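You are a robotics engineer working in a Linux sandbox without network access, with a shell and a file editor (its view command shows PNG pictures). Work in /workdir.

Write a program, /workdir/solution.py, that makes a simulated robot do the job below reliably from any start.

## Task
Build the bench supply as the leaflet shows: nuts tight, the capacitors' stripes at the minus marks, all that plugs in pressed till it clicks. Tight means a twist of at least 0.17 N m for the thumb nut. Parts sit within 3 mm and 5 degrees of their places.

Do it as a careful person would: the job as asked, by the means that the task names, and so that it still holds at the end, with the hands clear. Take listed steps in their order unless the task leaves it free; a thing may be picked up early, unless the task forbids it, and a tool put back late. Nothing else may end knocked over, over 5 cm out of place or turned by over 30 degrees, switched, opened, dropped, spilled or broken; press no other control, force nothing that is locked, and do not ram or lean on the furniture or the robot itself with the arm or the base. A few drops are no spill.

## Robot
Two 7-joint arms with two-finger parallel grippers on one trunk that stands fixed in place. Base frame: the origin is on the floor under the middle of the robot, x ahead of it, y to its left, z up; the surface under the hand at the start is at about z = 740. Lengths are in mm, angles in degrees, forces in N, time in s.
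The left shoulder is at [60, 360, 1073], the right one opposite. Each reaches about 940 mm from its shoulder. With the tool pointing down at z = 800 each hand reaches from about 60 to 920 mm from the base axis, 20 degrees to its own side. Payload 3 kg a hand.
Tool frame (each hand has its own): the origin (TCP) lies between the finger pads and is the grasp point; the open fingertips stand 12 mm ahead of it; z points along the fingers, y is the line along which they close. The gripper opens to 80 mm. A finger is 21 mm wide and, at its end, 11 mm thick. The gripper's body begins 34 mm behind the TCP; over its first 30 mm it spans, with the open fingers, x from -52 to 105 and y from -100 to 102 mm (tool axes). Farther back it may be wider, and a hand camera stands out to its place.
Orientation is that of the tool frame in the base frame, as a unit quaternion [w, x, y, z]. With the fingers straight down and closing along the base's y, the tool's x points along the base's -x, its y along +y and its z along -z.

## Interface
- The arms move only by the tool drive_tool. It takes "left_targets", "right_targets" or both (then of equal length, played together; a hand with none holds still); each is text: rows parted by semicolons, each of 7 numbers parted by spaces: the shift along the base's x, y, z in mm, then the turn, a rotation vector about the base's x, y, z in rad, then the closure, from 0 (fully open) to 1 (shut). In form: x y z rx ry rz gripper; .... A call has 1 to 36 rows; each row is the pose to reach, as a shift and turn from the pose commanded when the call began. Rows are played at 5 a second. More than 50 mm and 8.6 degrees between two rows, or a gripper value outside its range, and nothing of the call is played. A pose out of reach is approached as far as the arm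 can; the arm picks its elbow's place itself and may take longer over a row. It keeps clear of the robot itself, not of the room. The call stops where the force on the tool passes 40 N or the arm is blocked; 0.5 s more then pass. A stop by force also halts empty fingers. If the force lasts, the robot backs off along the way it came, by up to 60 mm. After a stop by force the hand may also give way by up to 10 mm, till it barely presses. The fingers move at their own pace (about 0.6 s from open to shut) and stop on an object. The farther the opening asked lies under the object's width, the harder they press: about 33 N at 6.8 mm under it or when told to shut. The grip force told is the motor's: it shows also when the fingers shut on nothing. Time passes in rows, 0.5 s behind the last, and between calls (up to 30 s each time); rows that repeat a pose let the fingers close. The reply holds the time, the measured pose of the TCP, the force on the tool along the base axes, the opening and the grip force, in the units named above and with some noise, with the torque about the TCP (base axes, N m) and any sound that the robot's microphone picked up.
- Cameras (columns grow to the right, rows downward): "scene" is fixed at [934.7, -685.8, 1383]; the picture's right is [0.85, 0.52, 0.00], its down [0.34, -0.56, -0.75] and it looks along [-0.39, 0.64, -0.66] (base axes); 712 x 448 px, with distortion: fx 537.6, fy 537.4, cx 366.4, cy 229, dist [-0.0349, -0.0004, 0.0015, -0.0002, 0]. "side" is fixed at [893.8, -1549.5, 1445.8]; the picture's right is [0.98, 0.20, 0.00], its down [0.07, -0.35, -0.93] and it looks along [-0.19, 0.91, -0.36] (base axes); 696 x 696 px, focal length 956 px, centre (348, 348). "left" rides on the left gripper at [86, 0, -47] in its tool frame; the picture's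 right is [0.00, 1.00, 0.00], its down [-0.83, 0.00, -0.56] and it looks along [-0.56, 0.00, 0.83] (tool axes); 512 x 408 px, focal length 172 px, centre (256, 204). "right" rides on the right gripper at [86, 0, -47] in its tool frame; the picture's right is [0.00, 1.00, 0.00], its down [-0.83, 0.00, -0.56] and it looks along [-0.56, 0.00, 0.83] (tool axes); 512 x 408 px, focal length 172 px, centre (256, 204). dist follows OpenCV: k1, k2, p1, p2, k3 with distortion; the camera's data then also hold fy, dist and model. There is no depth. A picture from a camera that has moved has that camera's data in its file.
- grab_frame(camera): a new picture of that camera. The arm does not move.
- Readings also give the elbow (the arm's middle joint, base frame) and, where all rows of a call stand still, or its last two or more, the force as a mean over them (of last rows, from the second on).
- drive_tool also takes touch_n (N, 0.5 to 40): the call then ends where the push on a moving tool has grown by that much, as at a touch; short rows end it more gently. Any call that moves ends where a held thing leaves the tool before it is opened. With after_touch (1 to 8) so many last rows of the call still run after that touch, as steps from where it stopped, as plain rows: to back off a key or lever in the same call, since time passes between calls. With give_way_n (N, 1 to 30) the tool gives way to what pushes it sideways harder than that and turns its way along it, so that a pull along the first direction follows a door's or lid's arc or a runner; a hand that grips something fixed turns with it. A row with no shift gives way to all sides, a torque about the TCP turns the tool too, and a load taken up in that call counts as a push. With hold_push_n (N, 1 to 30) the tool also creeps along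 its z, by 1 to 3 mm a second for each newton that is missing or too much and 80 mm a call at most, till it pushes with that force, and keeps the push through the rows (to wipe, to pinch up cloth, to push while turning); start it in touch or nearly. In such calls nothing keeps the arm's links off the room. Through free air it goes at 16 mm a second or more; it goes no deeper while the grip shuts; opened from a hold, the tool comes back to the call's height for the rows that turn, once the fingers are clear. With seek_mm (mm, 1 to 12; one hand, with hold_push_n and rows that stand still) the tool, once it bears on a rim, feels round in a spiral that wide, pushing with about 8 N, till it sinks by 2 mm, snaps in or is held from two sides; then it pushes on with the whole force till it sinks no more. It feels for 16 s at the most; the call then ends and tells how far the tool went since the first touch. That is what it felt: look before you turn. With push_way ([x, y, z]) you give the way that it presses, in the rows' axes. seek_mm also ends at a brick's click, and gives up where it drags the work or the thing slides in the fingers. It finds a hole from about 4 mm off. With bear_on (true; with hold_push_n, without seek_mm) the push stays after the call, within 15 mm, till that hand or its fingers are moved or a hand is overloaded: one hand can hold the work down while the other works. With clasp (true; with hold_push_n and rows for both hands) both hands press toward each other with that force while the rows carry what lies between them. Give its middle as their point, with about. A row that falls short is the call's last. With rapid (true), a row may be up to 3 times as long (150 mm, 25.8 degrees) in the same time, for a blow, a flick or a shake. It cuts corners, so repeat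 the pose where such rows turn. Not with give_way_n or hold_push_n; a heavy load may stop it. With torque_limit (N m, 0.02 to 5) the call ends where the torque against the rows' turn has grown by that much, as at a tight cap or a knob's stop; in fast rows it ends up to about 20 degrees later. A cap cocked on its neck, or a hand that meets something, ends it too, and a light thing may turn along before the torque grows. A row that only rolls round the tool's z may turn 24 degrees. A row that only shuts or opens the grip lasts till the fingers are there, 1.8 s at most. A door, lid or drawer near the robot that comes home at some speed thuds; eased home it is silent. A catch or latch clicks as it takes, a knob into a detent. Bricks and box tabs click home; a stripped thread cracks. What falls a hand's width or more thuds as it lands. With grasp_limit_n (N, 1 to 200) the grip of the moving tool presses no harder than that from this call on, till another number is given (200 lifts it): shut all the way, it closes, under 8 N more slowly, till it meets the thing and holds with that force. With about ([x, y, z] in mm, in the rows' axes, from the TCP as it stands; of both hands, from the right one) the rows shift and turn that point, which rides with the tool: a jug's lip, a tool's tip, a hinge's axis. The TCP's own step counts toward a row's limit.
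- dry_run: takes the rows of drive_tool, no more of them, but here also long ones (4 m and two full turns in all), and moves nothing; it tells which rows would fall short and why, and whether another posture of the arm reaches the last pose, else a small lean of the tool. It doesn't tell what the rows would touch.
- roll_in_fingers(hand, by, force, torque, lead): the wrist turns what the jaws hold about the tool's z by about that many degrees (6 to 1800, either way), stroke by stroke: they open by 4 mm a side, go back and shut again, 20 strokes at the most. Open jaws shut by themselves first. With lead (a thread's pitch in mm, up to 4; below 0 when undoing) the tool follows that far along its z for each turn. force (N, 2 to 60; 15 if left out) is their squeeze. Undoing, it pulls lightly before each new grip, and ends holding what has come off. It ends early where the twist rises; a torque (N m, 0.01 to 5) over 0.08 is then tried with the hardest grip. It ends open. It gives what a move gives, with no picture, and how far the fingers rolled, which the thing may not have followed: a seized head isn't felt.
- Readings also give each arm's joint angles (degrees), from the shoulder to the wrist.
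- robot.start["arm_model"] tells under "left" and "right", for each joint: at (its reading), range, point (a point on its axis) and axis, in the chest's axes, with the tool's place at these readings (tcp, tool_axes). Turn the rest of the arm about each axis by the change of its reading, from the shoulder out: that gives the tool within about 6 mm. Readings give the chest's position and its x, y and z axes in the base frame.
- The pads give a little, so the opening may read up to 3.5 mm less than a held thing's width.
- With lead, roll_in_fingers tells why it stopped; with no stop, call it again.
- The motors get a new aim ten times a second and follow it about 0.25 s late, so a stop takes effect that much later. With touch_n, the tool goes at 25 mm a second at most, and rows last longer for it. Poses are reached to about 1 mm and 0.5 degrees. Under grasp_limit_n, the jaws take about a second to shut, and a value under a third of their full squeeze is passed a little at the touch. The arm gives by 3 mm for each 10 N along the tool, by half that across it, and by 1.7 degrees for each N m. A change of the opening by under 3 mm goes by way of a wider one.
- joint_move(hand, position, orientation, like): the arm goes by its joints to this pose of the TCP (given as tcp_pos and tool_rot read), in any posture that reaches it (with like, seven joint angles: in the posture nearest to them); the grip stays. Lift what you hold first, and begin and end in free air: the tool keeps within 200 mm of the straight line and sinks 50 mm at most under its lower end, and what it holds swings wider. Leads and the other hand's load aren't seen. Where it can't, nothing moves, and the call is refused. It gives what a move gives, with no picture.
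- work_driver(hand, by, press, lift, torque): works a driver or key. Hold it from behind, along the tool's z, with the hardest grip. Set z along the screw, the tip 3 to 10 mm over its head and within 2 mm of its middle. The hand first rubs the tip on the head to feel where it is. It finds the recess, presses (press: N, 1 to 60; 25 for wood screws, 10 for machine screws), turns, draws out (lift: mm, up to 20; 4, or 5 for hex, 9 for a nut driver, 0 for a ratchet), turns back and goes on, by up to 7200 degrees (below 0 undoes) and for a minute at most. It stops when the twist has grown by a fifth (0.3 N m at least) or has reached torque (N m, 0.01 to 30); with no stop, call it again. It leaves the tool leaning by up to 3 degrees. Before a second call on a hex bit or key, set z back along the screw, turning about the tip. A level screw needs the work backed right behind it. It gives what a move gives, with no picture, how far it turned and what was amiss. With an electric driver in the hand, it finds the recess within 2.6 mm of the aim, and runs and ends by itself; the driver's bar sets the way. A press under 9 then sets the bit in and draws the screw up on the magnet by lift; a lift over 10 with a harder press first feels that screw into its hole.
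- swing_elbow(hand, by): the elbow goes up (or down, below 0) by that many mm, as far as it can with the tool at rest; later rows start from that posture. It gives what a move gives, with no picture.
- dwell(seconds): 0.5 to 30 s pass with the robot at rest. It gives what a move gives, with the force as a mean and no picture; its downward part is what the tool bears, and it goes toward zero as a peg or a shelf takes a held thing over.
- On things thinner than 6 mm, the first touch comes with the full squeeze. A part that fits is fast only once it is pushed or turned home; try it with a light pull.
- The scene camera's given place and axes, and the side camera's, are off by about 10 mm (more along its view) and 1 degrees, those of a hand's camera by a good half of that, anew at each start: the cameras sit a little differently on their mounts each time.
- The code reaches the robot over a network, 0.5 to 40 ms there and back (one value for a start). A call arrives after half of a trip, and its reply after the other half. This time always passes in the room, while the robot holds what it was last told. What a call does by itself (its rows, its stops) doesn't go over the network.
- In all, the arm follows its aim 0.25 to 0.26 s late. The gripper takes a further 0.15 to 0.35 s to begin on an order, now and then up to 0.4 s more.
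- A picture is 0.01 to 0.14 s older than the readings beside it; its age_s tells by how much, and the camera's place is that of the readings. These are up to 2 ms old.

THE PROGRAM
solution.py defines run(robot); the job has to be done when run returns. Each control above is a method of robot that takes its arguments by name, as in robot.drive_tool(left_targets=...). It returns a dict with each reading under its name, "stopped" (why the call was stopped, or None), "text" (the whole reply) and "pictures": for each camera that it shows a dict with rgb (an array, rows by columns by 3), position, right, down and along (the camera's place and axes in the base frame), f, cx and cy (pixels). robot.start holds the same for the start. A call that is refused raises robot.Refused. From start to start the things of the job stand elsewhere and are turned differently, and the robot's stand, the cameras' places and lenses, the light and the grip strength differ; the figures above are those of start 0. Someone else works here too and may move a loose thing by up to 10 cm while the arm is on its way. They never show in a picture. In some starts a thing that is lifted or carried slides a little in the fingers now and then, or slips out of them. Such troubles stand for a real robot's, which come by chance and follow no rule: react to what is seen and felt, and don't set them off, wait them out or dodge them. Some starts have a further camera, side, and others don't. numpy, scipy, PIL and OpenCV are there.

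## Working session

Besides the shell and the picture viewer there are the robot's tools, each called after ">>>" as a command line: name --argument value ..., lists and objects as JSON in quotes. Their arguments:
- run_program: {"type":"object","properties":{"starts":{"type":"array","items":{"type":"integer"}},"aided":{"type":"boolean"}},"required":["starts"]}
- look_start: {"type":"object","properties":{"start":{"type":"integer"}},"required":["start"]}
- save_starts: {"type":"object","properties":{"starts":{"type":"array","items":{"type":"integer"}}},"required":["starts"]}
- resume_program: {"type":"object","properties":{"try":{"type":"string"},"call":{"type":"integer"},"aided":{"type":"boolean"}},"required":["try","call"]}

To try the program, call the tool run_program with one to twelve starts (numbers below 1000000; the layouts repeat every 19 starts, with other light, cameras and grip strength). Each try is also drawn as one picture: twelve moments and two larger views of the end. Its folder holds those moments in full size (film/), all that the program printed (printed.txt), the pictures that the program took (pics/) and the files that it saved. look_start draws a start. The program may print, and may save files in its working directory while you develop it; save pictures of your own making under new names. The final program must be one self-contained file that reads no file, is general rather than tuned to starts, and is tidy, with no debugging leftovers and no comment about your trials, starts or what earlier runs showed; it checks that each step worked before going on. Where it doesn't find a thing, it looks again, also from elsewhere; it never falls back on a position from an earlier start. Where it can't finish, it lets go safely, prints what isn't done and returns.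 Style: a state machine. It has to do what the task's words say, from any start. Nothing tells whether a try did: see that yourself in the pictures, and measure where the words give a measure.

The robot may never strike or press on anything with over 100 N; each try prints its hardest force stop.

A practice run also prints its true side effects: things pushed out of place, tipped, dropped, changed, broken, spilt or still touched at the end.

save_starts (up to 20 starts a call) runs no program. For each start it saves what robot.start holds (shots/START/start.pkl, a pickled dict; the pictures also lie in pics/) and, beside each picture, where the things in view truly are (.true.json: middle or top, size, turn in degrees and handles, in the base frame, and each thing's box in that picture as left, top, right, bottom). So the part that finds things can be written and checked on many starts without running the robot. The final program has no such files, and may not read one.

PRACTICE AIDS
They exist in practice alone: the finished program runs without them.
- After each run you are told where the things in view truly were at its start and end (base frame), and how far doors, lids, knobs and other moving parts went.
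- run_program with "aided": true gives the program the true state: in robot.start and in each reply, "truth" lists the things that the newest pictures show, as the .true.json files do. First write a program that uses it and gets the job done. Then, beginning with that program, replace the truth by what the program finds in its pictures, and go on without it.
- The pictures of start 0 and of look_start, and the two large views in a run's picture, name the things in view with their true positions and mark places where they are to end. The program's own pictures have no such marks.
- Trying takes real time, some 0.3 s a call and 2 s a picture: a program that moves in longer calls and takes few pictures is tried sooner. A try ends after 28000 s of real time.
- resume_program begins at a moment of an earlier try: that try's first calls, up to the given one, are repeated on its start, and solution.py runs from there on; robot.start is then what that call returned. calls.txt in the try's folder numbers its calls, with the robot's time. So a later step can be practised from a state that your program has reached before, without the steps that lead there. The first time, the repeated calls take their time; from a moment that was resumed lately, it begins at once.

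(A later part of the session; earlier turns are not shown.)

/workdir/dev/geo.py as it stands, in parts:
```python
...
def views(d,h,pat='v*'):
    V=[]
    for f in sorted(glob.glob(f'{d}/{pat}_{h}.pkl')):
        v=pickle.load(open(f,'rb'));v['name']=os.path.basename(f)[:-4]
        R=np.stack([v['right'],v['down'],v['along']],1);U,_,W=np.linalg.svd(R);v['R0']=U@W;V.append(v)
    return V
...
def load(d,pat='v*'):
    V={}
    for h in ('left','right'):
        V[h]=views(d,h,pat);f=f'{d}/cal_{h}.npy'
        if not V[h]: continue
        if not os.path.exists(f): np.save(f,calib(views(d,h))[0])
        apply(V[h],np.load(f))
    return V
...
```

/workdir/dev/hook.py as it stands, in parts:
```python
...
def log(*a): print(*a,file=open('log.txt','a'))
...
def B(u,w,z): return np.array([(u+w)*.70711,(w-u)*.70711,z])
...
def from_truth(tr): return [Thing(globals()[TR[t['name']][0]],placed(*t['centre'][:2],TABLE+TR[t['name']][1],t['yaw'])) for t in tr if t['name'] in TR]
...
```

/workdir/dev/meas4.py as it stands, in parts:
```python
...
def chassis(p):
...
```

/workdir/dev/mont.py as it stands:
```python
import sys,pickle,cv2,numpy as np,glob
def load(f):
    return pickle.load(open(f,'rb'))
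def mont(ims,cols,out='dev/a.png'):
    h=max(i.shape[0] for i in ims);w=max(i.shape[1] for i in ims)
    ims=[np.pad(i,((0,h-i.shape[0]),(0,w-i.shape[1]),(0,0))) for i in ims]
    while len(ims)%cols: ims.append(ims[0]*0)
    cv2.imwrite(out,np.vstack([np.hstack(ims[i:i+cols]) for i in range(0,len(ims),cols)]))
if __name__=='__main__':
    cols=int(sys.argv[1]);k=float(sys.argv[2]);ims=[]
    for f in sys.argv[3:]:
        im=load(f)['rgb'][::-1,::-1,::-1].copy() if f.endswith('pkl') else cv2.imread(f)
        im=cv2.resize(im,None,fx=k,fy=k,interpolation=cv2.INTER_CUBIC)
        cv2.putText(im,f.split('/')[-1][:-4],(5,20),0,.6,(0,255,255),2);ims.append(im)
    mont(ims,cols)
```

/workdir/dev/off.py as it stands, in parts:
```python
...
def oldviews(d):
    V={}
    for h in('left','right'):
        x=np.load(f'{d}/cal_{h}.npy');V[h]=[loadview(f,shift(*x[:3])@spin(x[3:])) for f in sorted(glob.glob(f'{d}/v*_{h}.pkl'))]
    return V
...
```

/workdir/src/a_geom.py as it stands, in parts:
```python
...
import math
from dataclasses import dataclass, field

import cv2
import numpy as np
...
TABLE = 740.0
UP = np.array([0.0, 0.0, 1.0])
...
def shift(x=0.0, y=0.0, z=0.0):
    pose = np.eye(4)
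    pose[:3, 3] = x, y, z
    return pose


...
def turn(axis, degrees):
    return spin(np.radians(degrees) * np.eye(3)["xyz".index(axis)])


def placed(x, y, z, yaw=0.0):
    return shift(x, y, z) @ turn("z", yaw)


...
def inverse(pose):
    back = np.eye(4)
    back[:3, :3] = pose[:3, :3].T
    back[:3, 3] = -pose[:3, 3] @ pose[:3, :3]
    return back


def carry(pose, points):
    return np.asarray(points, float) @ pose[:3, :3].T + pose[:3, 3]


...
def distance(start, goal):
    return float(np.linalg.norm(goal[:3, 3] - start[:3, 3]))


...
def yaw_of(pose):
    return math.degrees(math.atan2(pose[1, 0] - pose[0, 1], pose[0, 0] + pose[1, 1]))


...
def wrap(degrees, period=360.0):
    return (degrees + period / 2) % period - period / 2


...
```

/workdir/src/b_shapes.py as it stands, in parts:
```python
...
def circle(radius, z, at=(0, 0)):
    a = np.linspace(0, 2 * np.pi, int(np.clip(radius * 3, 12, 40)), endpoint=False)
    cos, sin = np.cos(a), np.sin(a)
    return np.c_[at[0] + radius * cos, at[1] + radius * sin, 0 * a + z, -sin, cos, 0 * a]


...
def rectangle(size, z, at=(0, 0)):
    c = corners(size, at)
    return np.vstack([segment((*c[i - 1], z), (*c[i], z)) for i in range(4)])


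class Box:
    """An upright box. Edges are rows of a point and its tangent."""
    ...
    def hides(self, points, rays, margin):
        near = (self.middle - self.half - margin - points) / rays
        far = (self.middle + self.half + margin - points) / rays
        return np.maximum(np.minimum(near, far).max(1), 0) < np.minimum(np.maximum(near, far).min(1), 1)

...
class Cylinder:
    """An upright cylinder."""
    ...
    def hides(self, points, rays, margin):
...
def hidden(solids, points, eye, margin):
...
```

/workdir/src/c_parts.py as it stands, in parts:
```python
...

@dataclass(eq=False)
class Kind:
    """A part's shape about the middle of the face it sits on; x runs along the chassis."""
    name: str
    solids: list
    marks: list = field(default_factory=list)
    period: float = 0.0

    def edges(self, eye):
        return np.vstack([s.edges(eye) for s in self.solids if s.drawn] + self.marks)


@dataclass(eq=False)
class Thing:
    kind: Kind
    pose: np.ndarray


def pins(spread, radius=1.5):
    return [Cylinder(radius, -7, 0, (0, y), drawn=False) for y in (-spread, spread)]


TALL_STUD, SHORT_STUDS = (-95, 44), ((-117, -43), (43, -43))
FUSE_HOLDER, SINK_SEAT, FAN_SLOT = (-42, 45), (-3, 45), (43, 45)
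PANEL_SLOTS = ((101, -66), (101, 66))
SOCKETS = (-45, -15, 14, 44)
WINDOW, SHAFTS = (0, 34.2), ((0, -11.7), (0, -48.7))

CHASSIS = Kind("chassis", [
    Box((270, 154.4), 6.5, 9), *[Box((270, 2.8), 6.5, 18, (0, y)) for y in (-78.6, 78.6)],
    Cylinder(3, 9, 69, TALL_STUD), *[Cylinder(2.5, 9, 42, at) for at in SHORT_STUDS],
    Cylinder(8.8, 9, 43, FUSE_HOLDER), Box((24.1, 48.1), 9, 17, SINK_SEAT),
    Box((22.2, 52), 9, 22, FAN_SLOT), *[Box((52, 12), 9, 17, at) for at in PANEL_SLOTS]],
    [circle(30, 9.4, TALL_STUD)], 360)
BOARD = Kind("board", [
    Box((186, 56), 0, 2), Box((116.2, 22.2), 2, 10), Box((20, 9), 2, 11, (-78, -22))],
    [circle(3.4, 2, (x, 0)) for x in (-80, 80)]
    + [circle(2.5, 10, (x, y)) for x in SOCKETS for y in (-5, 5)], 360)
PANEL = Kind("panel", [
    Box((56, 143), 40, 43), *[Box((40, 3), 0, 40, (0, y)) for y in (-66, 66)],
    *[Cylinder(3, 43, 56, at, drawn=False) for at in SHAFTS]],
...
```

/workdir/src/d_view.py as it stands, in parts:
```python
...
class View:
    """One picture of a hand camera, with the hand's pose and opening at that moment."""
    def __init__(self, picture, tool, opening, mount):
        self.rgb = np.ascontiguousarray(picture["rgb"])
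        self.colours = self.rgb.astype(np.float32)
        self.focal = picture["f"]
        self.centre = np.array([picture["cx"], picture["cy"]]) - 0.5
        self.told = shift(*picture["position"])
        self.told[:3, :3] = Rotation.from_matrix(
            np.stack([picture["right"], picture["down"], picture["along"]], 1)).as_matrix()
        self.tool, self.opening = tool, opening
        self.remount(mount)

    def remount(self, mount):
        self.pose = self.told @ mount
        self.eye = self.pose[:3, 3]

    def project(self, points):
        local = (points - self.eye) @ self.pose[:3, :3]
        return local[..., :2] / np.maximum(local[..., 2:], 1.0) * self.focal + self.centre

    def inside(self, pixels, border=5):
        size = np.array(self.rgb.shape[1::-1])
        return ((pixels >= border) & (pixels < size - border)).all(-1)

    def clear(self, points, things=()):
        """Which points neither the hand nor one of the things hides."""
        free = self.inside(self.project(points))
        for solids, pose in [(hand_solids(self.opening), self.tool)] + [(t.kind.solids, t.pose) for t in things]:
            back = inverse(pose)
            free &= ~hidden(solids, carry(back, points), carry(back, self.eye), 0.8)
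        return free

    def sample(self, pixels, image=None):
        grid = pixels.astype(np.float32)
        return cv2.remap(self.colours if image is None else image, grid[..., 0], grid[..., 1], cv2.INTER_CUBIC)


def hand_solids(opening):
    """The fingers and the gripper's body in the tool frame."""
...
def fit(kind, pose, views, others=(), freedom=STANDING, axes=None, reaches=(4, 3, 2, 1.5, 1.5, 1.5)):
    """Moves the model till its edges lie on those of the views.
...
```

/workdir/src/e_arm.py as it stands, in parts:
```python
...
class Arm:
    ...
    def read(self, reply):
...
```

View /workdir/dev/a.png

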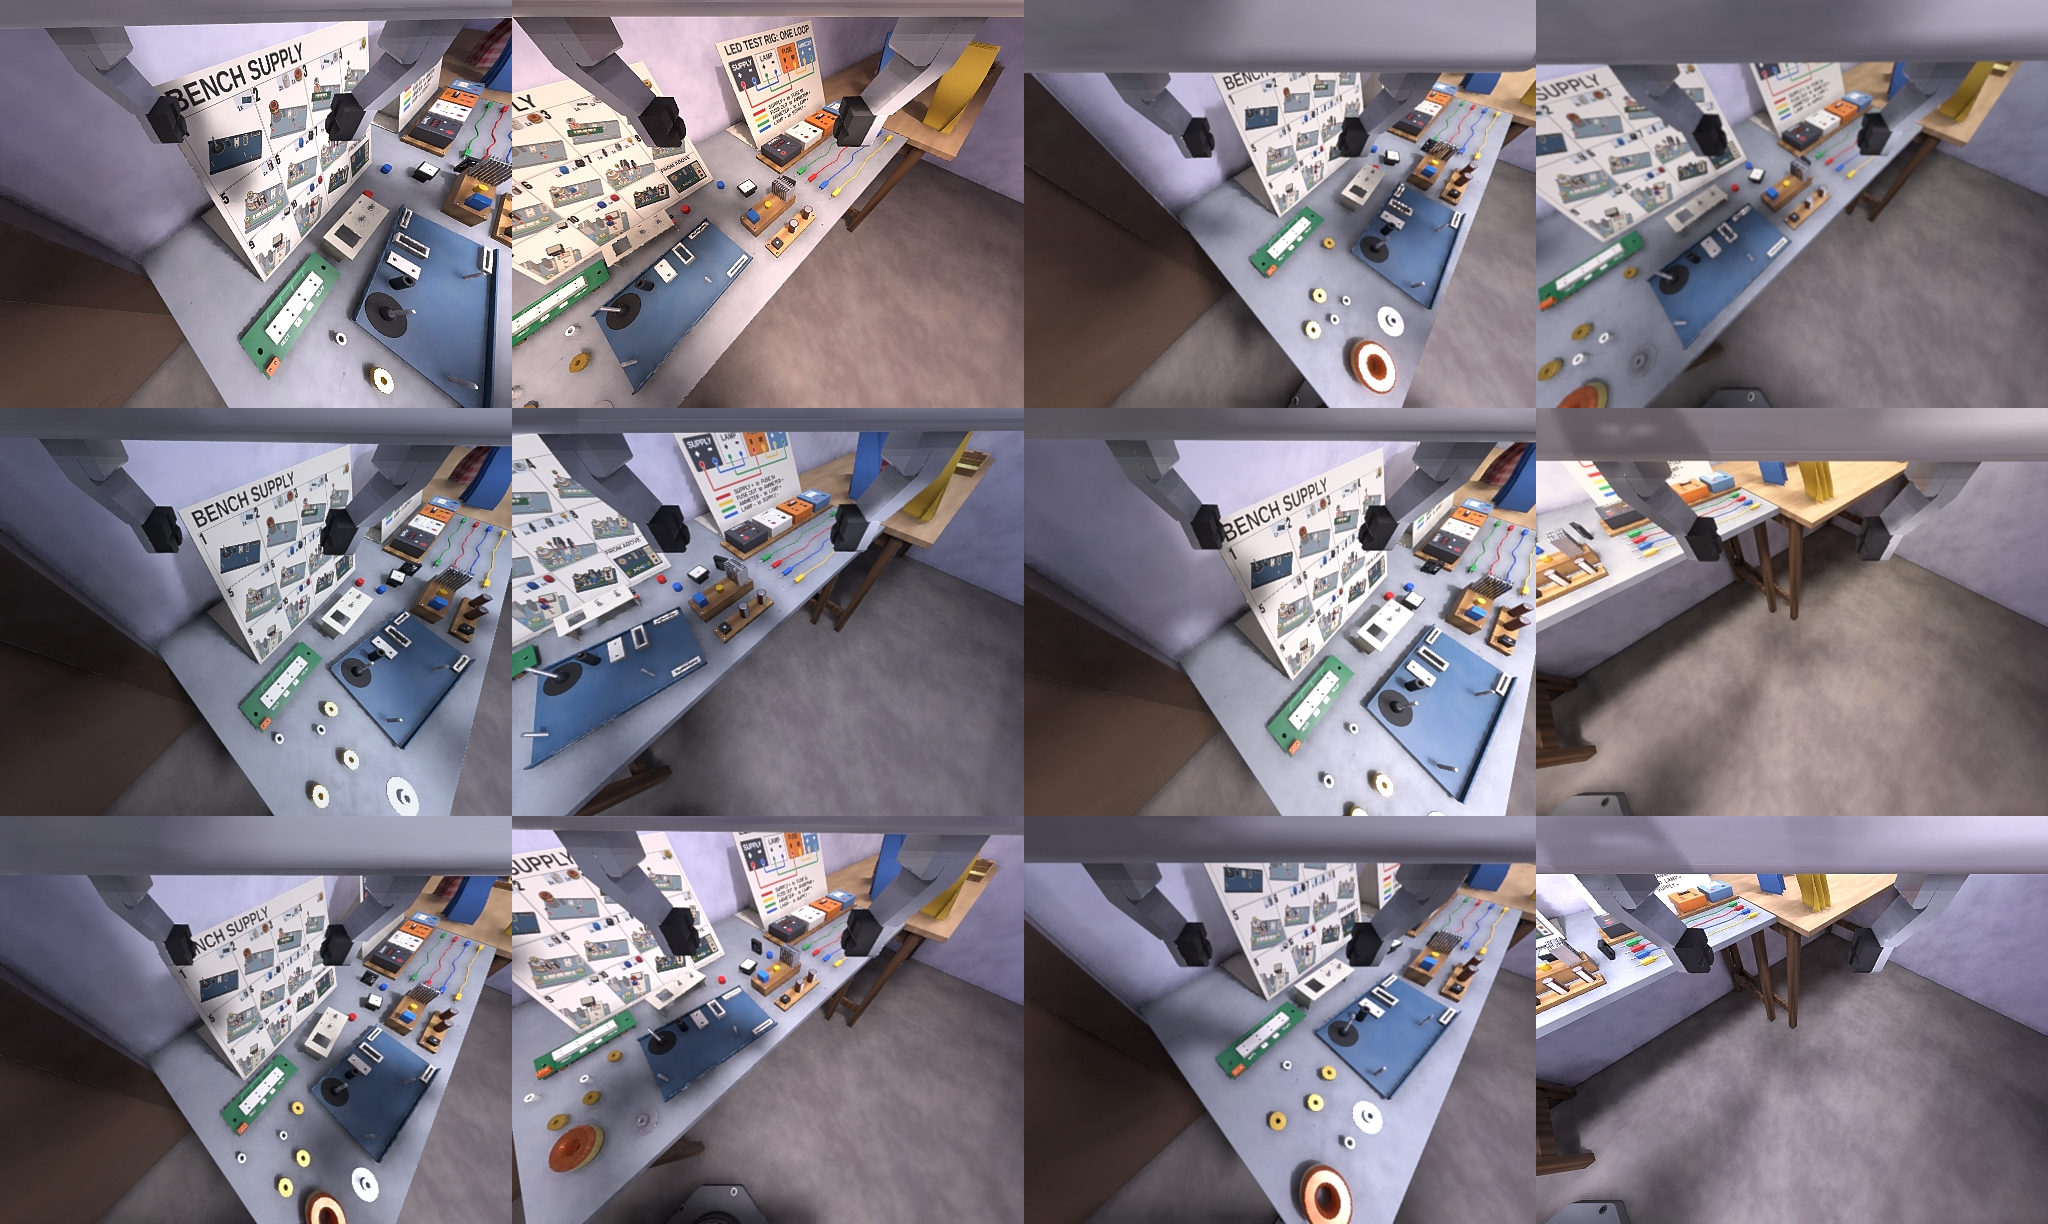

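```bash
cd /workdir
python3 - <<'E'
import re
p='/workdir/src/c_parts.py'
s=open(p).read()
head=s[:s.index('@dataclass(eq=False)\nclass Kind')]
new=head+'''@dataclass(eq=False)
class Kind:
    """A part's shape about the middle of the face it sits on; x runs along the chassis.

    face holds points of its top that have its colour: log red/green, log blue/green and log
    brightness, all against the bench. It looks the same again when turned by period (0: round).
    """
    name: str
    solids: list
    face: np.ndarray
    colour: tuple
    marks: list = field(default_factory=list)
    period: float = 0.0

    def edges(self, eye):
        return np.vstack([s.edges(eye) for s in self.solids if s.drawn] + self.marks)

    @cached_property
    def skin(self):
        return np.vstack([solid.skin(4.0) for solid in self.solids])

    @cached_property
    def outline(self):
        """The level edges that show from straight above."""
        edges = np.vstack([s.lines[s.lines[:, 2] == s.high] for s in self.solids if s.drawn] + self.marks)
        return edges[~hidden(self.solids, edges[:, :3], 1e4 * UP, -0.25)]

    @cached_property
    def radius(self):
        return float(np.linalg.norm(self.skin[:, :2], axis=1).max())


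@dataclass(eq=False)
class Thing:
    kind: Kind
    pose: np.ndarray

    def skin(self):
        return carry(self.pose, self.kind.skin)

    def gap(self, points):
        local = carry(inverse(self.pose), points)
        return np.min([solid.gap(local) for solid in self.kind.solids], axis=0)


def pins(spread):
    return [Cylinder(1.5, -7, 0, (0, y), drawn=False) for y in (-spread, spread)]


TALL_STUD, SHORT_STUDS = (-95, 44), ((-117, -43), (43, -43))
FUSE_HOLDER, SINK_SEAT, FAN_SLOT = (-42, 45), (-3, 45), (43, 45)
PANEL_SLOTS = ((101, -66), (101, 66))
SOCKETS = (-45, -15, 14, 44)
WINDOW, SHAFTS = (0, 34.2), ((0, -11.7), (0, -48.7))
WHITE, WOOD = (0.02, -0.05, 0.25), (0.3, -0.4, -0.1)

CHASSIS = Kind("chassis", [
    Box((270, 154.4), 6.5, 9), *[Box((270, 2.8), 6.5, 18, (0, y)) for y in (-78.6, 78.6)],
    Cylinder(3, 9, 69, TALL_STUD), *[Cylinder(2.5, 9, 42, at) for at in SHORT_STUDS],
    Cylinder(8.8, 9, 43, FUSE_HOLDER), Box((24.1, 48.1), 9, 17, SINK_SEAT),
    Box((22.2, 52), 9, 22, FAN_SLOT), *[Box((52, 12), 9, 17, at) for at in PANEL_SLOTS]],
    rectangle((150, 40), 9, (-10, -20)), (-0.26, 0.2, -0.3), [circle(30, 9.4, TALL_STUD)], 360)
BOARD = Kind("board", [Box((186, 56), 0, 2), Box((116.2, 22.2), 2, 10), Box((20, 9), 2, 11, (-78, -22))],
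             rectangle((130, 50), 2), (-0.62, -0.32, -1.0),
             [circle(3.4, 2, (x, 0)) for x in (-80, 80)]
             + [circle(2.5, 10, (x, y)) for x in SOCKETS for y in (-5, 5)], 360)
PANEL = Kind("panel", [Box((56, 143), 40, 43), *[Box((40, 3), 0, 40, (0, y)) for y in (-66, 66)],
                       *[Cylinder(3, 43, 56, at, drawn=False) for at in SHAFTS]],
             rectangle((46, 130), 43), (0.04, -0.15, 0.1), [rectangle((36, 30), 43, WINDOW)], 360)
LOW_RACK = Kind("low rack", [Box((140, 40), 0, 11)], rectangle((120, 32), 11), WOOD, [], 180)
HIGH_RACK = Kind("high rack", [Box((140, 56), 0, 32)], rectangle((80, 44), 32), WOOD, [], 180)
SPACER = Kind("spacer", [Cylinder(7, 0, 14)], circle(5.2, 14), WHITE, [circle(3.4, 13.7)])
RING = Kind("transformer", [Cylinder(29.2, 7, 24), Cylinder(24, 0, 30, drawn=False)],
            circle(20, 30), (0.63, -0.51, -0.2))
DISC = Kind("clamp disc", [Cylinder(21.8, 0, 2), Cylinder(8.7, 2, 12)], circle(16, 2), WHITE, [circle(4, 11.7)])
NUT = Kind("thumb nut", [Cylinder(12, 7, 15.6), Cylinder(8, 0, 7, drawn=False)],
           circle(7.5, 15.6), (0.22, -0.78, -0.2), [circle(3.5, 15.6)])
CAPACITOR = Kind("capacitor", [Cylinder(10.9, 0.5, 34.5), *pins(5)], circle(5, 34.5), (0.02, 0.0, 0.1),
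                 [circle(8.8, 34.7)])
RECTIFIER = Kind("rectifier", [Box((19.6, 21.4), 0.3, 13.7), *pins(5)], circle(7, 13.7), (-0.02, 0.09, -0.5), [], 180)
RELAY = Kind("relay", [Box((19.6, 25.6), 0.3, 21.7), *pins(5)], circle(6, 21.7), (-0.69, 0.39, 0.05), [], 180)
FUSE = Kind("fuse carrier", [Cylinder(8.2, 0, 12.8), Cylinder(4, -27, 0, drawn=False)],
            circle(4, 12.8), (0.1, -0.88, 0.1))
SINK = Kind("heat sink", [Box((29.8, 49.8), 0, 44.7), *pins(15)], circle(10, 44.7), (-0.04, 0.08, 0.0), [], 180)
FAN = Kind("fan", [Box((12, 41), 0, 41)], rectangle((4, 30), 41), (0.0, 0.12, -1.0), [], 180)
METER = Kind("meter", [Box((42.7, 37), 16, 28.3), Box((33.5, 28), 0, 16)], circle(11, 28.3), WHITE,
             [rectangle((37.3, 30.2), 28.4)], 180)
RED_KNOB = Kind("red knob", [Cylinder(10.1, 0.5, 16.6)], circle(6, 16.6), (1.1, 0.0, -0.4))
BLUE_KNOB = Kind("blue knob", [Cylinder(10.1, 0.5, 16.6)], circle(6, 16.6), (-0.6, 0.65, -0.3))


'''
open(p,'w').write(new)
p='/workdir/src/a_geom.py'
s=open(p).read().replace('from dataclasses import dataclass, field\n','from dataclasses import dataclass, field\nfrom functools import cached_property\n')
open(p,'w').write(s)
E
git init -q 2>/dev/null; mv src/e_arm.py src/f_arm.py
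cat > src/e_find.py <<'E'
# ---------------------------------------------------------------- finding things

class Area:
    """A level patch of the bench as all the views together show it from above."""

    def __init__(self, views, frame, half, step=1.0):
        self.views, self.frame, self.step = views, frame, step
        self.grid = np.stack(np.meshgrid(*[np.arange(-h, h, step) for h in half]), -1)
        self.fields = {}

    def points(self, height):
        return carry(self.frame, np.dstack([self.grid, np.full(self.grid.shape[:2], height)]))

    def edge_field(self, height):
        """At each place, the direction (as twice its angle) and sureness of an edge at that height."""
        height = 3 * round(height / 3)
        if height not in self.fields:
            points = self.points(height).astype(np.float32)
            total, weights = 0.0, 1e-9
            for view in self.views:
                pixels = view.project(points)
                weight = view.worth(points) * cv2.erode(view.shows(pixels).astype(np.float32), None)
                picture = view.sample(pixels)
                gx, gy = (cv2.Sobel(picture, cv2.CV_32F, *order) for order in ((1, 0), (0, 1)))
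                xx, yy, xy = (np.einsum("ijk,ijk->ij", a, b) for a, b in ((gx, gx), (gy, gy), (gx, gy)))
                total = total + np.array([xx - yy, 2 * xy]) * (weight / (xx + yy + 70 ** 2))
                weights = weights + weight
            self.fields[height] = (total / weights).astype(np.float32)
        return self.fields[height]

    def scores(self, kind, rest, yaw):
        """How well the part's outline lies on the edges, for each place of its middle."""
        outline, size = kind.outline, math.ceil(kind.radius / self.step) + 1
        cells = np.rint(carry(turn("z", yaw), outline[:, :3])[:, :2] / self.step).astype(int) + size
        doubled = 2 * (np.arctan2(outline[:, 4], outline[:, 3]) + math.radians(yaw))
        total = 0.0
        for height in np.unique(outline[:, 2]):
            level = outline[:, 2] == height
            for edges, wave in zip(self.edge_field(rest + height), (np.cos, np.sin)):
                stencil = np.zeros((2 * size + 1,) * 2, np.float32)
                np.add.at(stencil, (cells[level, 1], cells[level, 0]), -wave(doubled[level]))
                total = total + cv2.filter2D(edges, -1, stencil, borderType=cv2.BORDER_CONSTANT)
        return total / len(outline)

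    def candidates(self, kind, rest, count):
        """The poses where the part's outline fits best."""
        turns = math.ceil(math.radians(kind.period) * kind.radius / (3 * self.step)) or 1
        yaws = np.arange(turns) * kind.period / turns
        scores = np.array([self.scores(kind, rest, yaw) for yaw in yaws])
        best, which = scores.max(0), scores.argmax(0)
        peaks = np.argwhere(best >= cv2.dilate(best, np.ones((9, 9))))
        peaks = peaks[np.argsort(-best[tuple(peaks.T)])][:count]
        return [self.frame @ placed(*self.grid[i, j], rest, yaws[which[i, j]]) for i, j in peaks]


def colour_of(points, views, others=()):
    """The colour of these points in each view that shows them, and the worth of those views."""
    colours, weights = [], []
    for view in views:
        shown = points[view.clear(points, others)]
        if len(shown) > len(points) / 3:
            red, green, blue = np.log(np.median(view.sample(view.project(shown)[None])[0], axis=0).clip(0) + 4)
            colours.append(np.array([red - green, blue - green, (red + green + blue) / 3]) - view.bench)
            weights.append(float(view.worth(shown).mean()) ** 0.5)
    return np.reshape(colours, (-1, 3)), np.array(weights)


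def likeness(kind, pose, views, others):
    """From 0 to 1: whether the part's top has its colour at this pose."""
    colours, weights = colour_of(carry(pose, kind.face[:, :3]), views, others)
    spread = np.r_[0.13 + 0.3 * np.abs(kind.colour[:2]), 0.55]
    alike = np.exp(-0.5 * (((colours - kind.colour) / spread) ** 2).sum(1))
    return float(alike @ weights / (weights.sum() + 1e-12))
E
python3 - <<'E'
p='/workdir/src/d_view.py'
s=open(p).read()
s=s.replace('''    def inside(self, pixels, border=5):
        size = np.array(self.rgb.shape[1::-1])
        return ((pixels >= border) & (pixels < size - border)).all(-1)

    def clear(self, points, things=()):
        """Which points neither the hand nor one of the things hides."""
        free = self.inside(self.project(points))
        for solids, pose in [(hand_solids(self.opening), self.tool)] + [(t.kind.solids, t.pose) for t in things]:
            back = inverse(pose)
            free &= ~hidden(solids, carry(back, points), carry(back, self.eye), 0.8)
        return free

    def sample(self, pixels, image=None):
        grid = pixels.astype(np.float32)
        return cv2.remap(self.colours if image is None else image, grid[..., 0], grid[..., 1], cv2.INTER_CUBIC)
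''','''    def shows(self, pixels):
        """Which pixels lie in the picture and off the hand."""
        return cv2.remap(self.open, pixels.astype(np.float32), None, cv2.INTER_NEAREST) > 0

    def worth(self, points):
        """Near and steep views of a place count for more."""
        way = (self.eye - points).astype(np.float32)
        return (200 * way[..., 2] / np.einsum("...i,...i", way, way)) ** 4

    def clear(self, points, things=()):
        """Which points neither the hand nor one of the things hides."""
        pixels = self.project(points)
        free = ((pixels >= 5) & (pixels < np.array(self.rgb.shape[1::-1]) - 5)).all(-1)
        for solids, pose in [(hand_solids(self.opening), self.tool)] + [(t.kind.solids, t.pose) for t in things]:
            back = inverse(pose)
            free &= ~hidden(solids, carry(back, points), carry(back, self.eye), 0.8)
        return free

    def sample(self, pixels):
        return cv2.remap(self.colours, pixels.astype(np.float32), None, cv2.INTER_CUBIC)
''')
s=s.replace('''        self.eye = self.pose[:3, 3]

    def project(self, points):
        local = (points - self.eye) @ self.pose[:3, :3]
        return local[..., :2] / np.maximum(local[..., 2:], 1.0) * self.focal + self.centre
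''','''        self.eye = self.pose[:3, 3]
        self.open = np.pad(np.ones(np.array(self.rgb.shape[:2]) - 8, np.uint8), 4)
        for solid in hand_solids(self.opening):
            pixels = self.project(carry(self.tool, solid.skin(20.0))).clip(-1e4, 1e4)
            cv2.fillConvexPoly(self.open, cv2.convexHull(pixels.astype(np.int32)), 0)

    def project(self, points):
        local = (points - self.eye) @ self.pose[:3, :3]
        return local[..., :2] / np.maximum(local[..., 2:], 1.0) * self.focal + self.centre
''')
s=s.replace('''        self.tool, self.opening = tool, opening
''','''        self.tool, self.opening = tool, opening
        self.bench = np.zeros(3)
''')
open(p,'w').write(s)
E
cat > /tmp/a.py <<'E'
exec(open('/workdir/dev/off.py').read())
import time
for s in range(19):
    d=pickle.load(open(f'shots/{s}/start.pkl','rb'))
    tr=[t for t in json.load(open(f'shots/{s}/pics/000_scene.true.json'))['things'] if t['name']=='supply chassis'][0]
    V=[]
    for h in('left','right'):
        w,x,y,z=d[h+'_tool_rot'];T=shift(*d[h+'_tcp_pos']);T[:3,:3]=Rotation.from_quat([x,y,z,w]).as_matrix()
        V.append(View(d['pictures'][h],T,80,np.eye(4)))
    t0=time.time();out=[]
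    for v in V:
        A=Area([v],shift(550,0,TABLE),(400,600),4.0)
        r=[fit(CHASSIS,c,[v],freedom=(20,20,20,3,3,20)) for c in A.candidates(CHASSIS,0,3)]
        out.append(' '.join('%.2f(%3.0f,%4.0f)'%(q,np.hypot(*(p[:2,3]-tr['centre'][:2])),wrap(yaw_of(p)-tr['yaw'])) for p,q in r))
    print(s,' | '.join(out),'%.1fs'%(time.time()-t0))
E
python3 /tmp/a.py
```

```text
0 0.86(  5,   1) 0.46(191, 173) 0.38( 49,  -4) | 0.93( 14,   1) 0.50(498, -87) 0.50(338, -86) 15.8s
1 0.89(  4,  -1) 0.46(276,  -6) 0.39( 70, -10) | 0.84(  6,  -0) 0.43(179,  -7) 0.54(340,  80) 15.3s
2 0.86(  5,   1) 0.43(138,  -5) 0.38( 37,   1) | 0.83(  2,  -0) 0.39(148,  -1) 0.42(203,-180) 14.6s
3 0.90(  6,  -1) 0.47(210, 176) 0.46(292,  -8) | 0.81(  8,  -0) 0.29(206, 179) 0.30(172,  -4) 17.4s
4 0.91(  3,  -1) 0.39(185,-174) 0.46(215,-172) | 0.75( 10,   0) 0.42(289,   9) 0.40(167,  15) 17.1s
5 0.86(  6,  -0) 0.35(135,   0) 0.44(255,   8) | 0.82(  6,   0) 0.42(187,-176) 0.41(144,   8) 15.3s
6 0.84(  8,   0) 0.49(281,  -2) 0.41(155,  -6) | 0.88(  7,  -0) 0.47(359, -91) 0.40(569, -75) 12.8s
7 0.76( 12,   1) 0.31(241,   6) 0.25(154,   4) | 0.85(  5,   1) 0.39(194,-172) 0.45(152,   6) 13.9s
8 0.87(  7,  -1) 0.31( 67,   0) 0.45(210,-176) | 0.40(382, 177) 0.46(386,-172) 0.43(261, 103) 15.3s
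9 0.61(  7,  -1) 0.49(294,   2) 0.44(312,   5) | 0.87(  4,  -0) 0.50(205,-172) 0.39(160,-179) 14.3s
10 0.85(  9,   0) 0.50(261, -10) 0.53(324, -10) | 0.80(  2,  -1) 0.30( 90,-177) 0.25(129, 180) 14.5s
11 0.85(  8,  -0) 0.39(314,   4) 0.47(284,   3) | 0.83(  1,   0) 0.46(387, 112) 0.44(177,   6) 12.9s
12 0.80( 11,  -1) 0.39(151,  14) 0.35(151,  -3) | 0.83(  8,   0) 0.38(199, 178) 0.37(167,  -2) 12.7s
13 0.92(  1,  -0) 0.43(238,   2) 0.45(305,   1) | 0.86(  6,   0) 0.43(211,   3) 0.41(374, 107) 13.1s
14 0.85( 12,  -0) 0.46(291,   1) 0.43(198,-177) | 0.87(  1,   0) 0.56(206,-178) 0.46(169,  -3) 15.6s
15 0.85(  1,   0) 0.40(196,-174) 0.33( 40,  -2) | 0.53(336,   7) 0.43(385, -83) 0.46(375, -77) 15.7s
16 0.87( 11,  -0) 0.36( 66,  -1) 0.35(186, 174) | 0.42(386,-179) 0.46(233, -87) 0.39(318,-178) 16.5s
17 0.85(  7,   0) 0.29( 67,   3) 0.34(231, 179) | 0.87(  6,  -0) 0.38(103,-179) 0.45(182, 178) 14.7s
18 0.83(  3,   0) 0.35(169, 180) 0.24( 74,  -4) | 0.83( 12,   0) 0.45(367, -78) 0.43(203, 177) 15.6s
```

```bash
cd /workdir; python3 - <<'E'
p='/workdir/src/e_find.py'
s=open(p).read()
s=s.replace('''        height = 3 * round(height / 3)
''','')
s=s.replace('''        total = 0.0
        for height in np.unique(outline[:, 2]):
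            level = outline[:, 2] == height
            for edges, wave in zip(self.edge_field(rest + height), (np.cos, np.sin)):
''','''        total, heights = 0.0, 3 * np.rint((rest + outline[:, 2]) / 3)
        for height in np.unique(heights):
            level = heights == height
            if level.mean() < 0.1:
                continue
            for edges, wave in zip(self.edge_field(height), (np.cos, np.sin)):
''')
open(p,'w').write(s)
E
cat > dev/d1.py <<'E'
exec(open('/workdir/dev/off.py').read())
import time
run=sys.argv[1];s=int(run.split('start')[1])%19
VV=oldviews('runs/'+run);V=VV['left'][:10]+VV['right'][:10]
TT=from_truth(json.load(open(f'shots/{s}/pics/000_scene.true.json'))['things'])
C=[t for t in TT if t.kind is CHASSIS][0];C.pose,q=fit(CHASSIS,C.pose,V)
for h in VV:
    pts=carry(C.pose,np.vstack([rectangle((300+k,190+k),0)[:,:3] for k in (0,20,40)]))
    c,w=colour_of(pts,VV[h][:10],[C]);b=np.median(c,axis=0)
    for v in VV[h]: v.bench=b
F=C.pose@shift(10,60);A={k:Area(V,F,(400,210),k) for k in (1.0,2.0)}
things=[C]
for kind,rest,n in [(BOARD,12,1),(PANEL,0,1),(LOW_RACK,0,1),(HIGH_RACK,0,1),(RING,0,1),(DISC,0,1),(SINK,32,1),(RELAY,32,1),(FUSE,32,1),(CAPACITOR,11,2),(RECTIFIER,11,1),(METER,0,1),(NUT,0,3),(SPACER,0,2),(FAN,0,1),(RED_KNOB,0,1),(BLUE_KNOB,0,1)]:
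    t0=time.time();R=[]
    for rank,c in enumerate(A[2.0 if kind.radius>50 else 1.0].candidates(kind,rest,12)):
        if any(t.gap(carry(c,kind.skin)).min()<-4 for t in things): continue
        lk=likeness(kind,c,V,things)
        near=sorted(V,key=lambda v:-v.worth(c[:3,3])*v.clear(carry(c,kind.face[:,:3]),things).mean())[:6]
        p,q=fit(kind,c,near,things,freedom=(20,20,.01,.01,.01,20 if kind.period else .01),reaches=(3,2,1.5));R.append((q*lk**.3,q,lk,rank,p))
    R.sort(key=lambda r:-r[0]);o=''
    for i,(sc,q,lk,rank,p) in enumerate(R[:n+1]):
        e=min([distance(p,t.pose) for t in TT if t.kind is kind] or [-1])
        o+=' %s[r%d q%.2f c%.2f e%.0f]'%('|' if i==n else '',rank,q,lk,e)
        if i<n:
            things.append(Thing(kind,p))
    c,w=colour_of(carry(R[0][4],kind.face[:,:3]),V,things[:-n])
    print('%-12s'%kind.name,o,(w@c/w.sum()).round(2),'%.1fs'%(time.time()-t0))
pickle.dump([(t.kind.name,t.pose) for t in things],open('/tmp/th_%s.pkl'%run,'wb'))
E
export OMP_NUM_THREADS=1; (python3 dev/d1.py 005_start3 > /tmp/1.txt 2>&1 &  python3 dev/d1.py 005_start8 > /tmp/2.txt 2>&1; wait); cat /tmp/1.txt /tmp/2.txt
```

```text
board         [r0 q0.85 c0.87 e1] |[r1 q0.43 c0.53 e31] [-0.6  -0.33 -0.91] 7.8s
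panel         [r0 q0.58 c0.92 e-1] |[r3 q0.34 c0.92 e-1] [ 0.06 -0.12  0.27] 8.1s
low rack      [r1 q0.80 c0.77 e-1] |[r0 q0.72 c0.59 e-1] [ 0.21 -0.35  0.11] 7.8s
high rack     [r8 q0.69 c0.76 e-1] |[r1 q0.58 c0.92 e-1] [ 0.16 -0.26 -0.08] 8.2s
transformer   [r0 q0.86 c0.49 e1] |[r10 q0.19 c0.34 e13] [ 0.47 -0.4  -0.42] 9.7s
clamp disc    [r0 q0.74 c0.85 e0] |[r4 q0.29 c0.55 e160] [ 0.04 -0.1   0.25] 8.2s
heat sink     [r6 q0.29 c0.52 e513] |[r0 q0.16 c0.86 e594] [ 0.01 -0.07 -0.23] 6.6s
relay         [r1 q0.42 c0.02 e372] |[r7 q0.37 c0.01 e439] [-0.04 -0.08 -0.2 ] 6.4s
fuse carrier  [r6 q0.21 c0.25 e553] |[r9 q0.19 c0.29 e472] [ 0.14 -0.35 -0.61] 3.9s
capacitor     [r5 q0.17 c0.51 e486] [r10 q0.15 c0.63 e469] |[r6 q0.14 c0.51 e461] [ 0.08 -0.26 -0.16] 2.8s
rectifier     [r2 q0.56 c0.36 e493] |[r1 q0.68 c0.10 e405] [ 0.05 -0.07  0.  ] 4.9s
meter         [r0 q0.78 c0.86 e-1] |[r6 q0.37 c0.94 e-1] [ 0.06 -0.1   0.31] 6.0s
thumb nut     [r1 q0.82 c0.82 e1] [r2 q0.83 c0.74 e1] [r11 q0.27 c0.42 e9] |[r6 q0.36 c0.05 e397] [ 0.19 -0.69 -0.2 ] 6.7s
spacer        [r1 q0.81 c0.88 e1] [r0 q0.80 c0.88 e1] |[r6 q0.57 c0.00 e76] [ 0.04 -0.08  0.15] 5.9s
fan           [r2 q0.75 c0.83 e0] |[r9 q0.21 c0.13 e84] [ 0.03  0.04 -0.95] 6.9s
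red knob      [r2 q0.66 c0.76 e-1] |[r9 q0.33 c0.05 e-1] [ 1.31  0.01 -0.62] 7.6s
blue knob     [r5 q0.83 c0.73 e-1] |[r9 q0.33 c0.02 e-1] [-0.46  0.63 -0.59] 5.0s
board         [r0 q0.68 c0.85 e0] |[r2 q0.42 c0.61 e30] [-0.6  -0.34 -0.9 ] 8.8s
panel         [r0 q0.68 c0.90 e-1] |[r3 q0.40 c0.93 e-1] [ 0.03 -0.1   0.22] 9.7s
low rack      [r0 q0.62 c0.63 e-1] |[r5 q0.50 c0.61 e-1] [ 0.19 -0.26 -0.08] 7.4s
high rack     [r3 q0.48 c0.88 e-1] |[r0 q0.40 c0.80 e-1] [ 0.25 -0.35 -0.09] 6.6s
transformer   [r0 q0.81 c0.59 e1] |[r11 q0.39 c0.05 e321] [ 0.46 -0.39 -0.37] 7.5s
clamp disc    [r0 q0.74 c0.93 e1] |[r9 q0.34 c0.37 e423] [ 0.   -0.07  0.19] 9.4s
heat sink     [r8 q0.40 c0.43 e236] |[r7 q0.25 c0.47 e302] [-0.06  0.03 -0.59] 9.8s
relay         [r1 q0.45 c0.02 e372] |[r8 q0.38 c0.02 e115] [-0.08 -0.11 -0.22] 6.1s
fuse carrier  [r10 q0.45 c0.06 e449] |[r9 q0.29 c0.15 e510] [ 0.05 -0.15 -0.72] 4.4s
capacitor     [r1 q0.83 c0.82 e1] [r10 q0.40 c0.33 e417] |[r6 q0.24 c0.37 e527] [ 0.01 -0.02  0.31] 3.8s
rectifier     [r0 q0.63 c0.67 e1] |[r2 q0.66 c0.12 e405] [ 0.04  0.01 -0.52] 6.3s
meter         [r0 q0.78 c0.90 e-1] |[r11 q0.31 c0.61 e-1] [ 0.04 -0.09  0.36] 6.3s
thumb nut     [r2 q0.79 c0.68 e1] [r1 q0.73 c0.85 e1] [r0 q0.78 c0.66 e1] |[r9 q0.47 c0.09 e121] [ 0.17 -0.7  -0.31] 8.3s
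spacer        [r1 q0.89 c0.88 e1] [r0 q0.78 c0.92 e1] |[r2 q0.34 c0.00 e67] [ 0.01 -0.07  0.12] 8.2s
fan           [r0 q0.77 c0.76 e0] |[r6 q0.30 c0.25 e264] [ 0.05  0.02 -0.97] 11.0s
red knob      [r1 q0.82 c0.79 e-1] |[r11 q0.23 c0.05 e-1] [ 1.24 -0.03 -0.65] 5.5s
blue knob     [r0 q0.82 c0.76 e-1] |[r11 q0.23 c0.02 e-1] [-0.45  0.58 -0.48] 4.5s
```

```bash
cd /workdir; cat >> dev/off.py <<'E'
KINDS={v.name:v for v in list(globals().values()) if isinstance(v,Kind)}
def ortho(V,F,half,z,step=1.0,things=()):
    A=Area(V,F,half,step);P=A.points(z).astype(np.float32);tot=0;ws=1e-9
    for v in V:
        px=v.project(P);w=(v.worth(P)*v.shows(px))**2;tot=tot+v.sample(px)*w[...,None]*np.exp(5-v.bench[2])**(1 if v.bench[2] else 0);ws=ws+w
    im=(tot/ws[...,None]).clip(0,255).astype(np.uint8)[...,::-1].copy()
    for t in things:
        for p in carry(inverse(F)@t.pose,t.kind.outline[:,:3]): cv2.circle(im,(int(round((p[0]+half[0])/step)),int(round((p[1]+half[1])/step))),0,(255,0,255),-1)
    return im[::-1].copy()
E
cat > /tmp/a.py <<'E'
exec(open('/workdir/dev/off.py').read())
ims=[]
for run in('005_start3','005_start8'):
    VV=oldviews('runs/'+run);V=VV['left'][:10]+VV['right'][:10]
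    T=[Thing(KINDS[n],p) for n,p in pickle.load(open('/tmp/th_%s.pkl'%run,'rb'))]
    F=shift(*B(720,400,740))@turn('z',-45)
    for z in(11,32,77): ims.append(ortho(V,F,(140,170),z,.5,T))
mont(ims,3)
E
python3 /tmp/a.py
```

```text
(no output)
```

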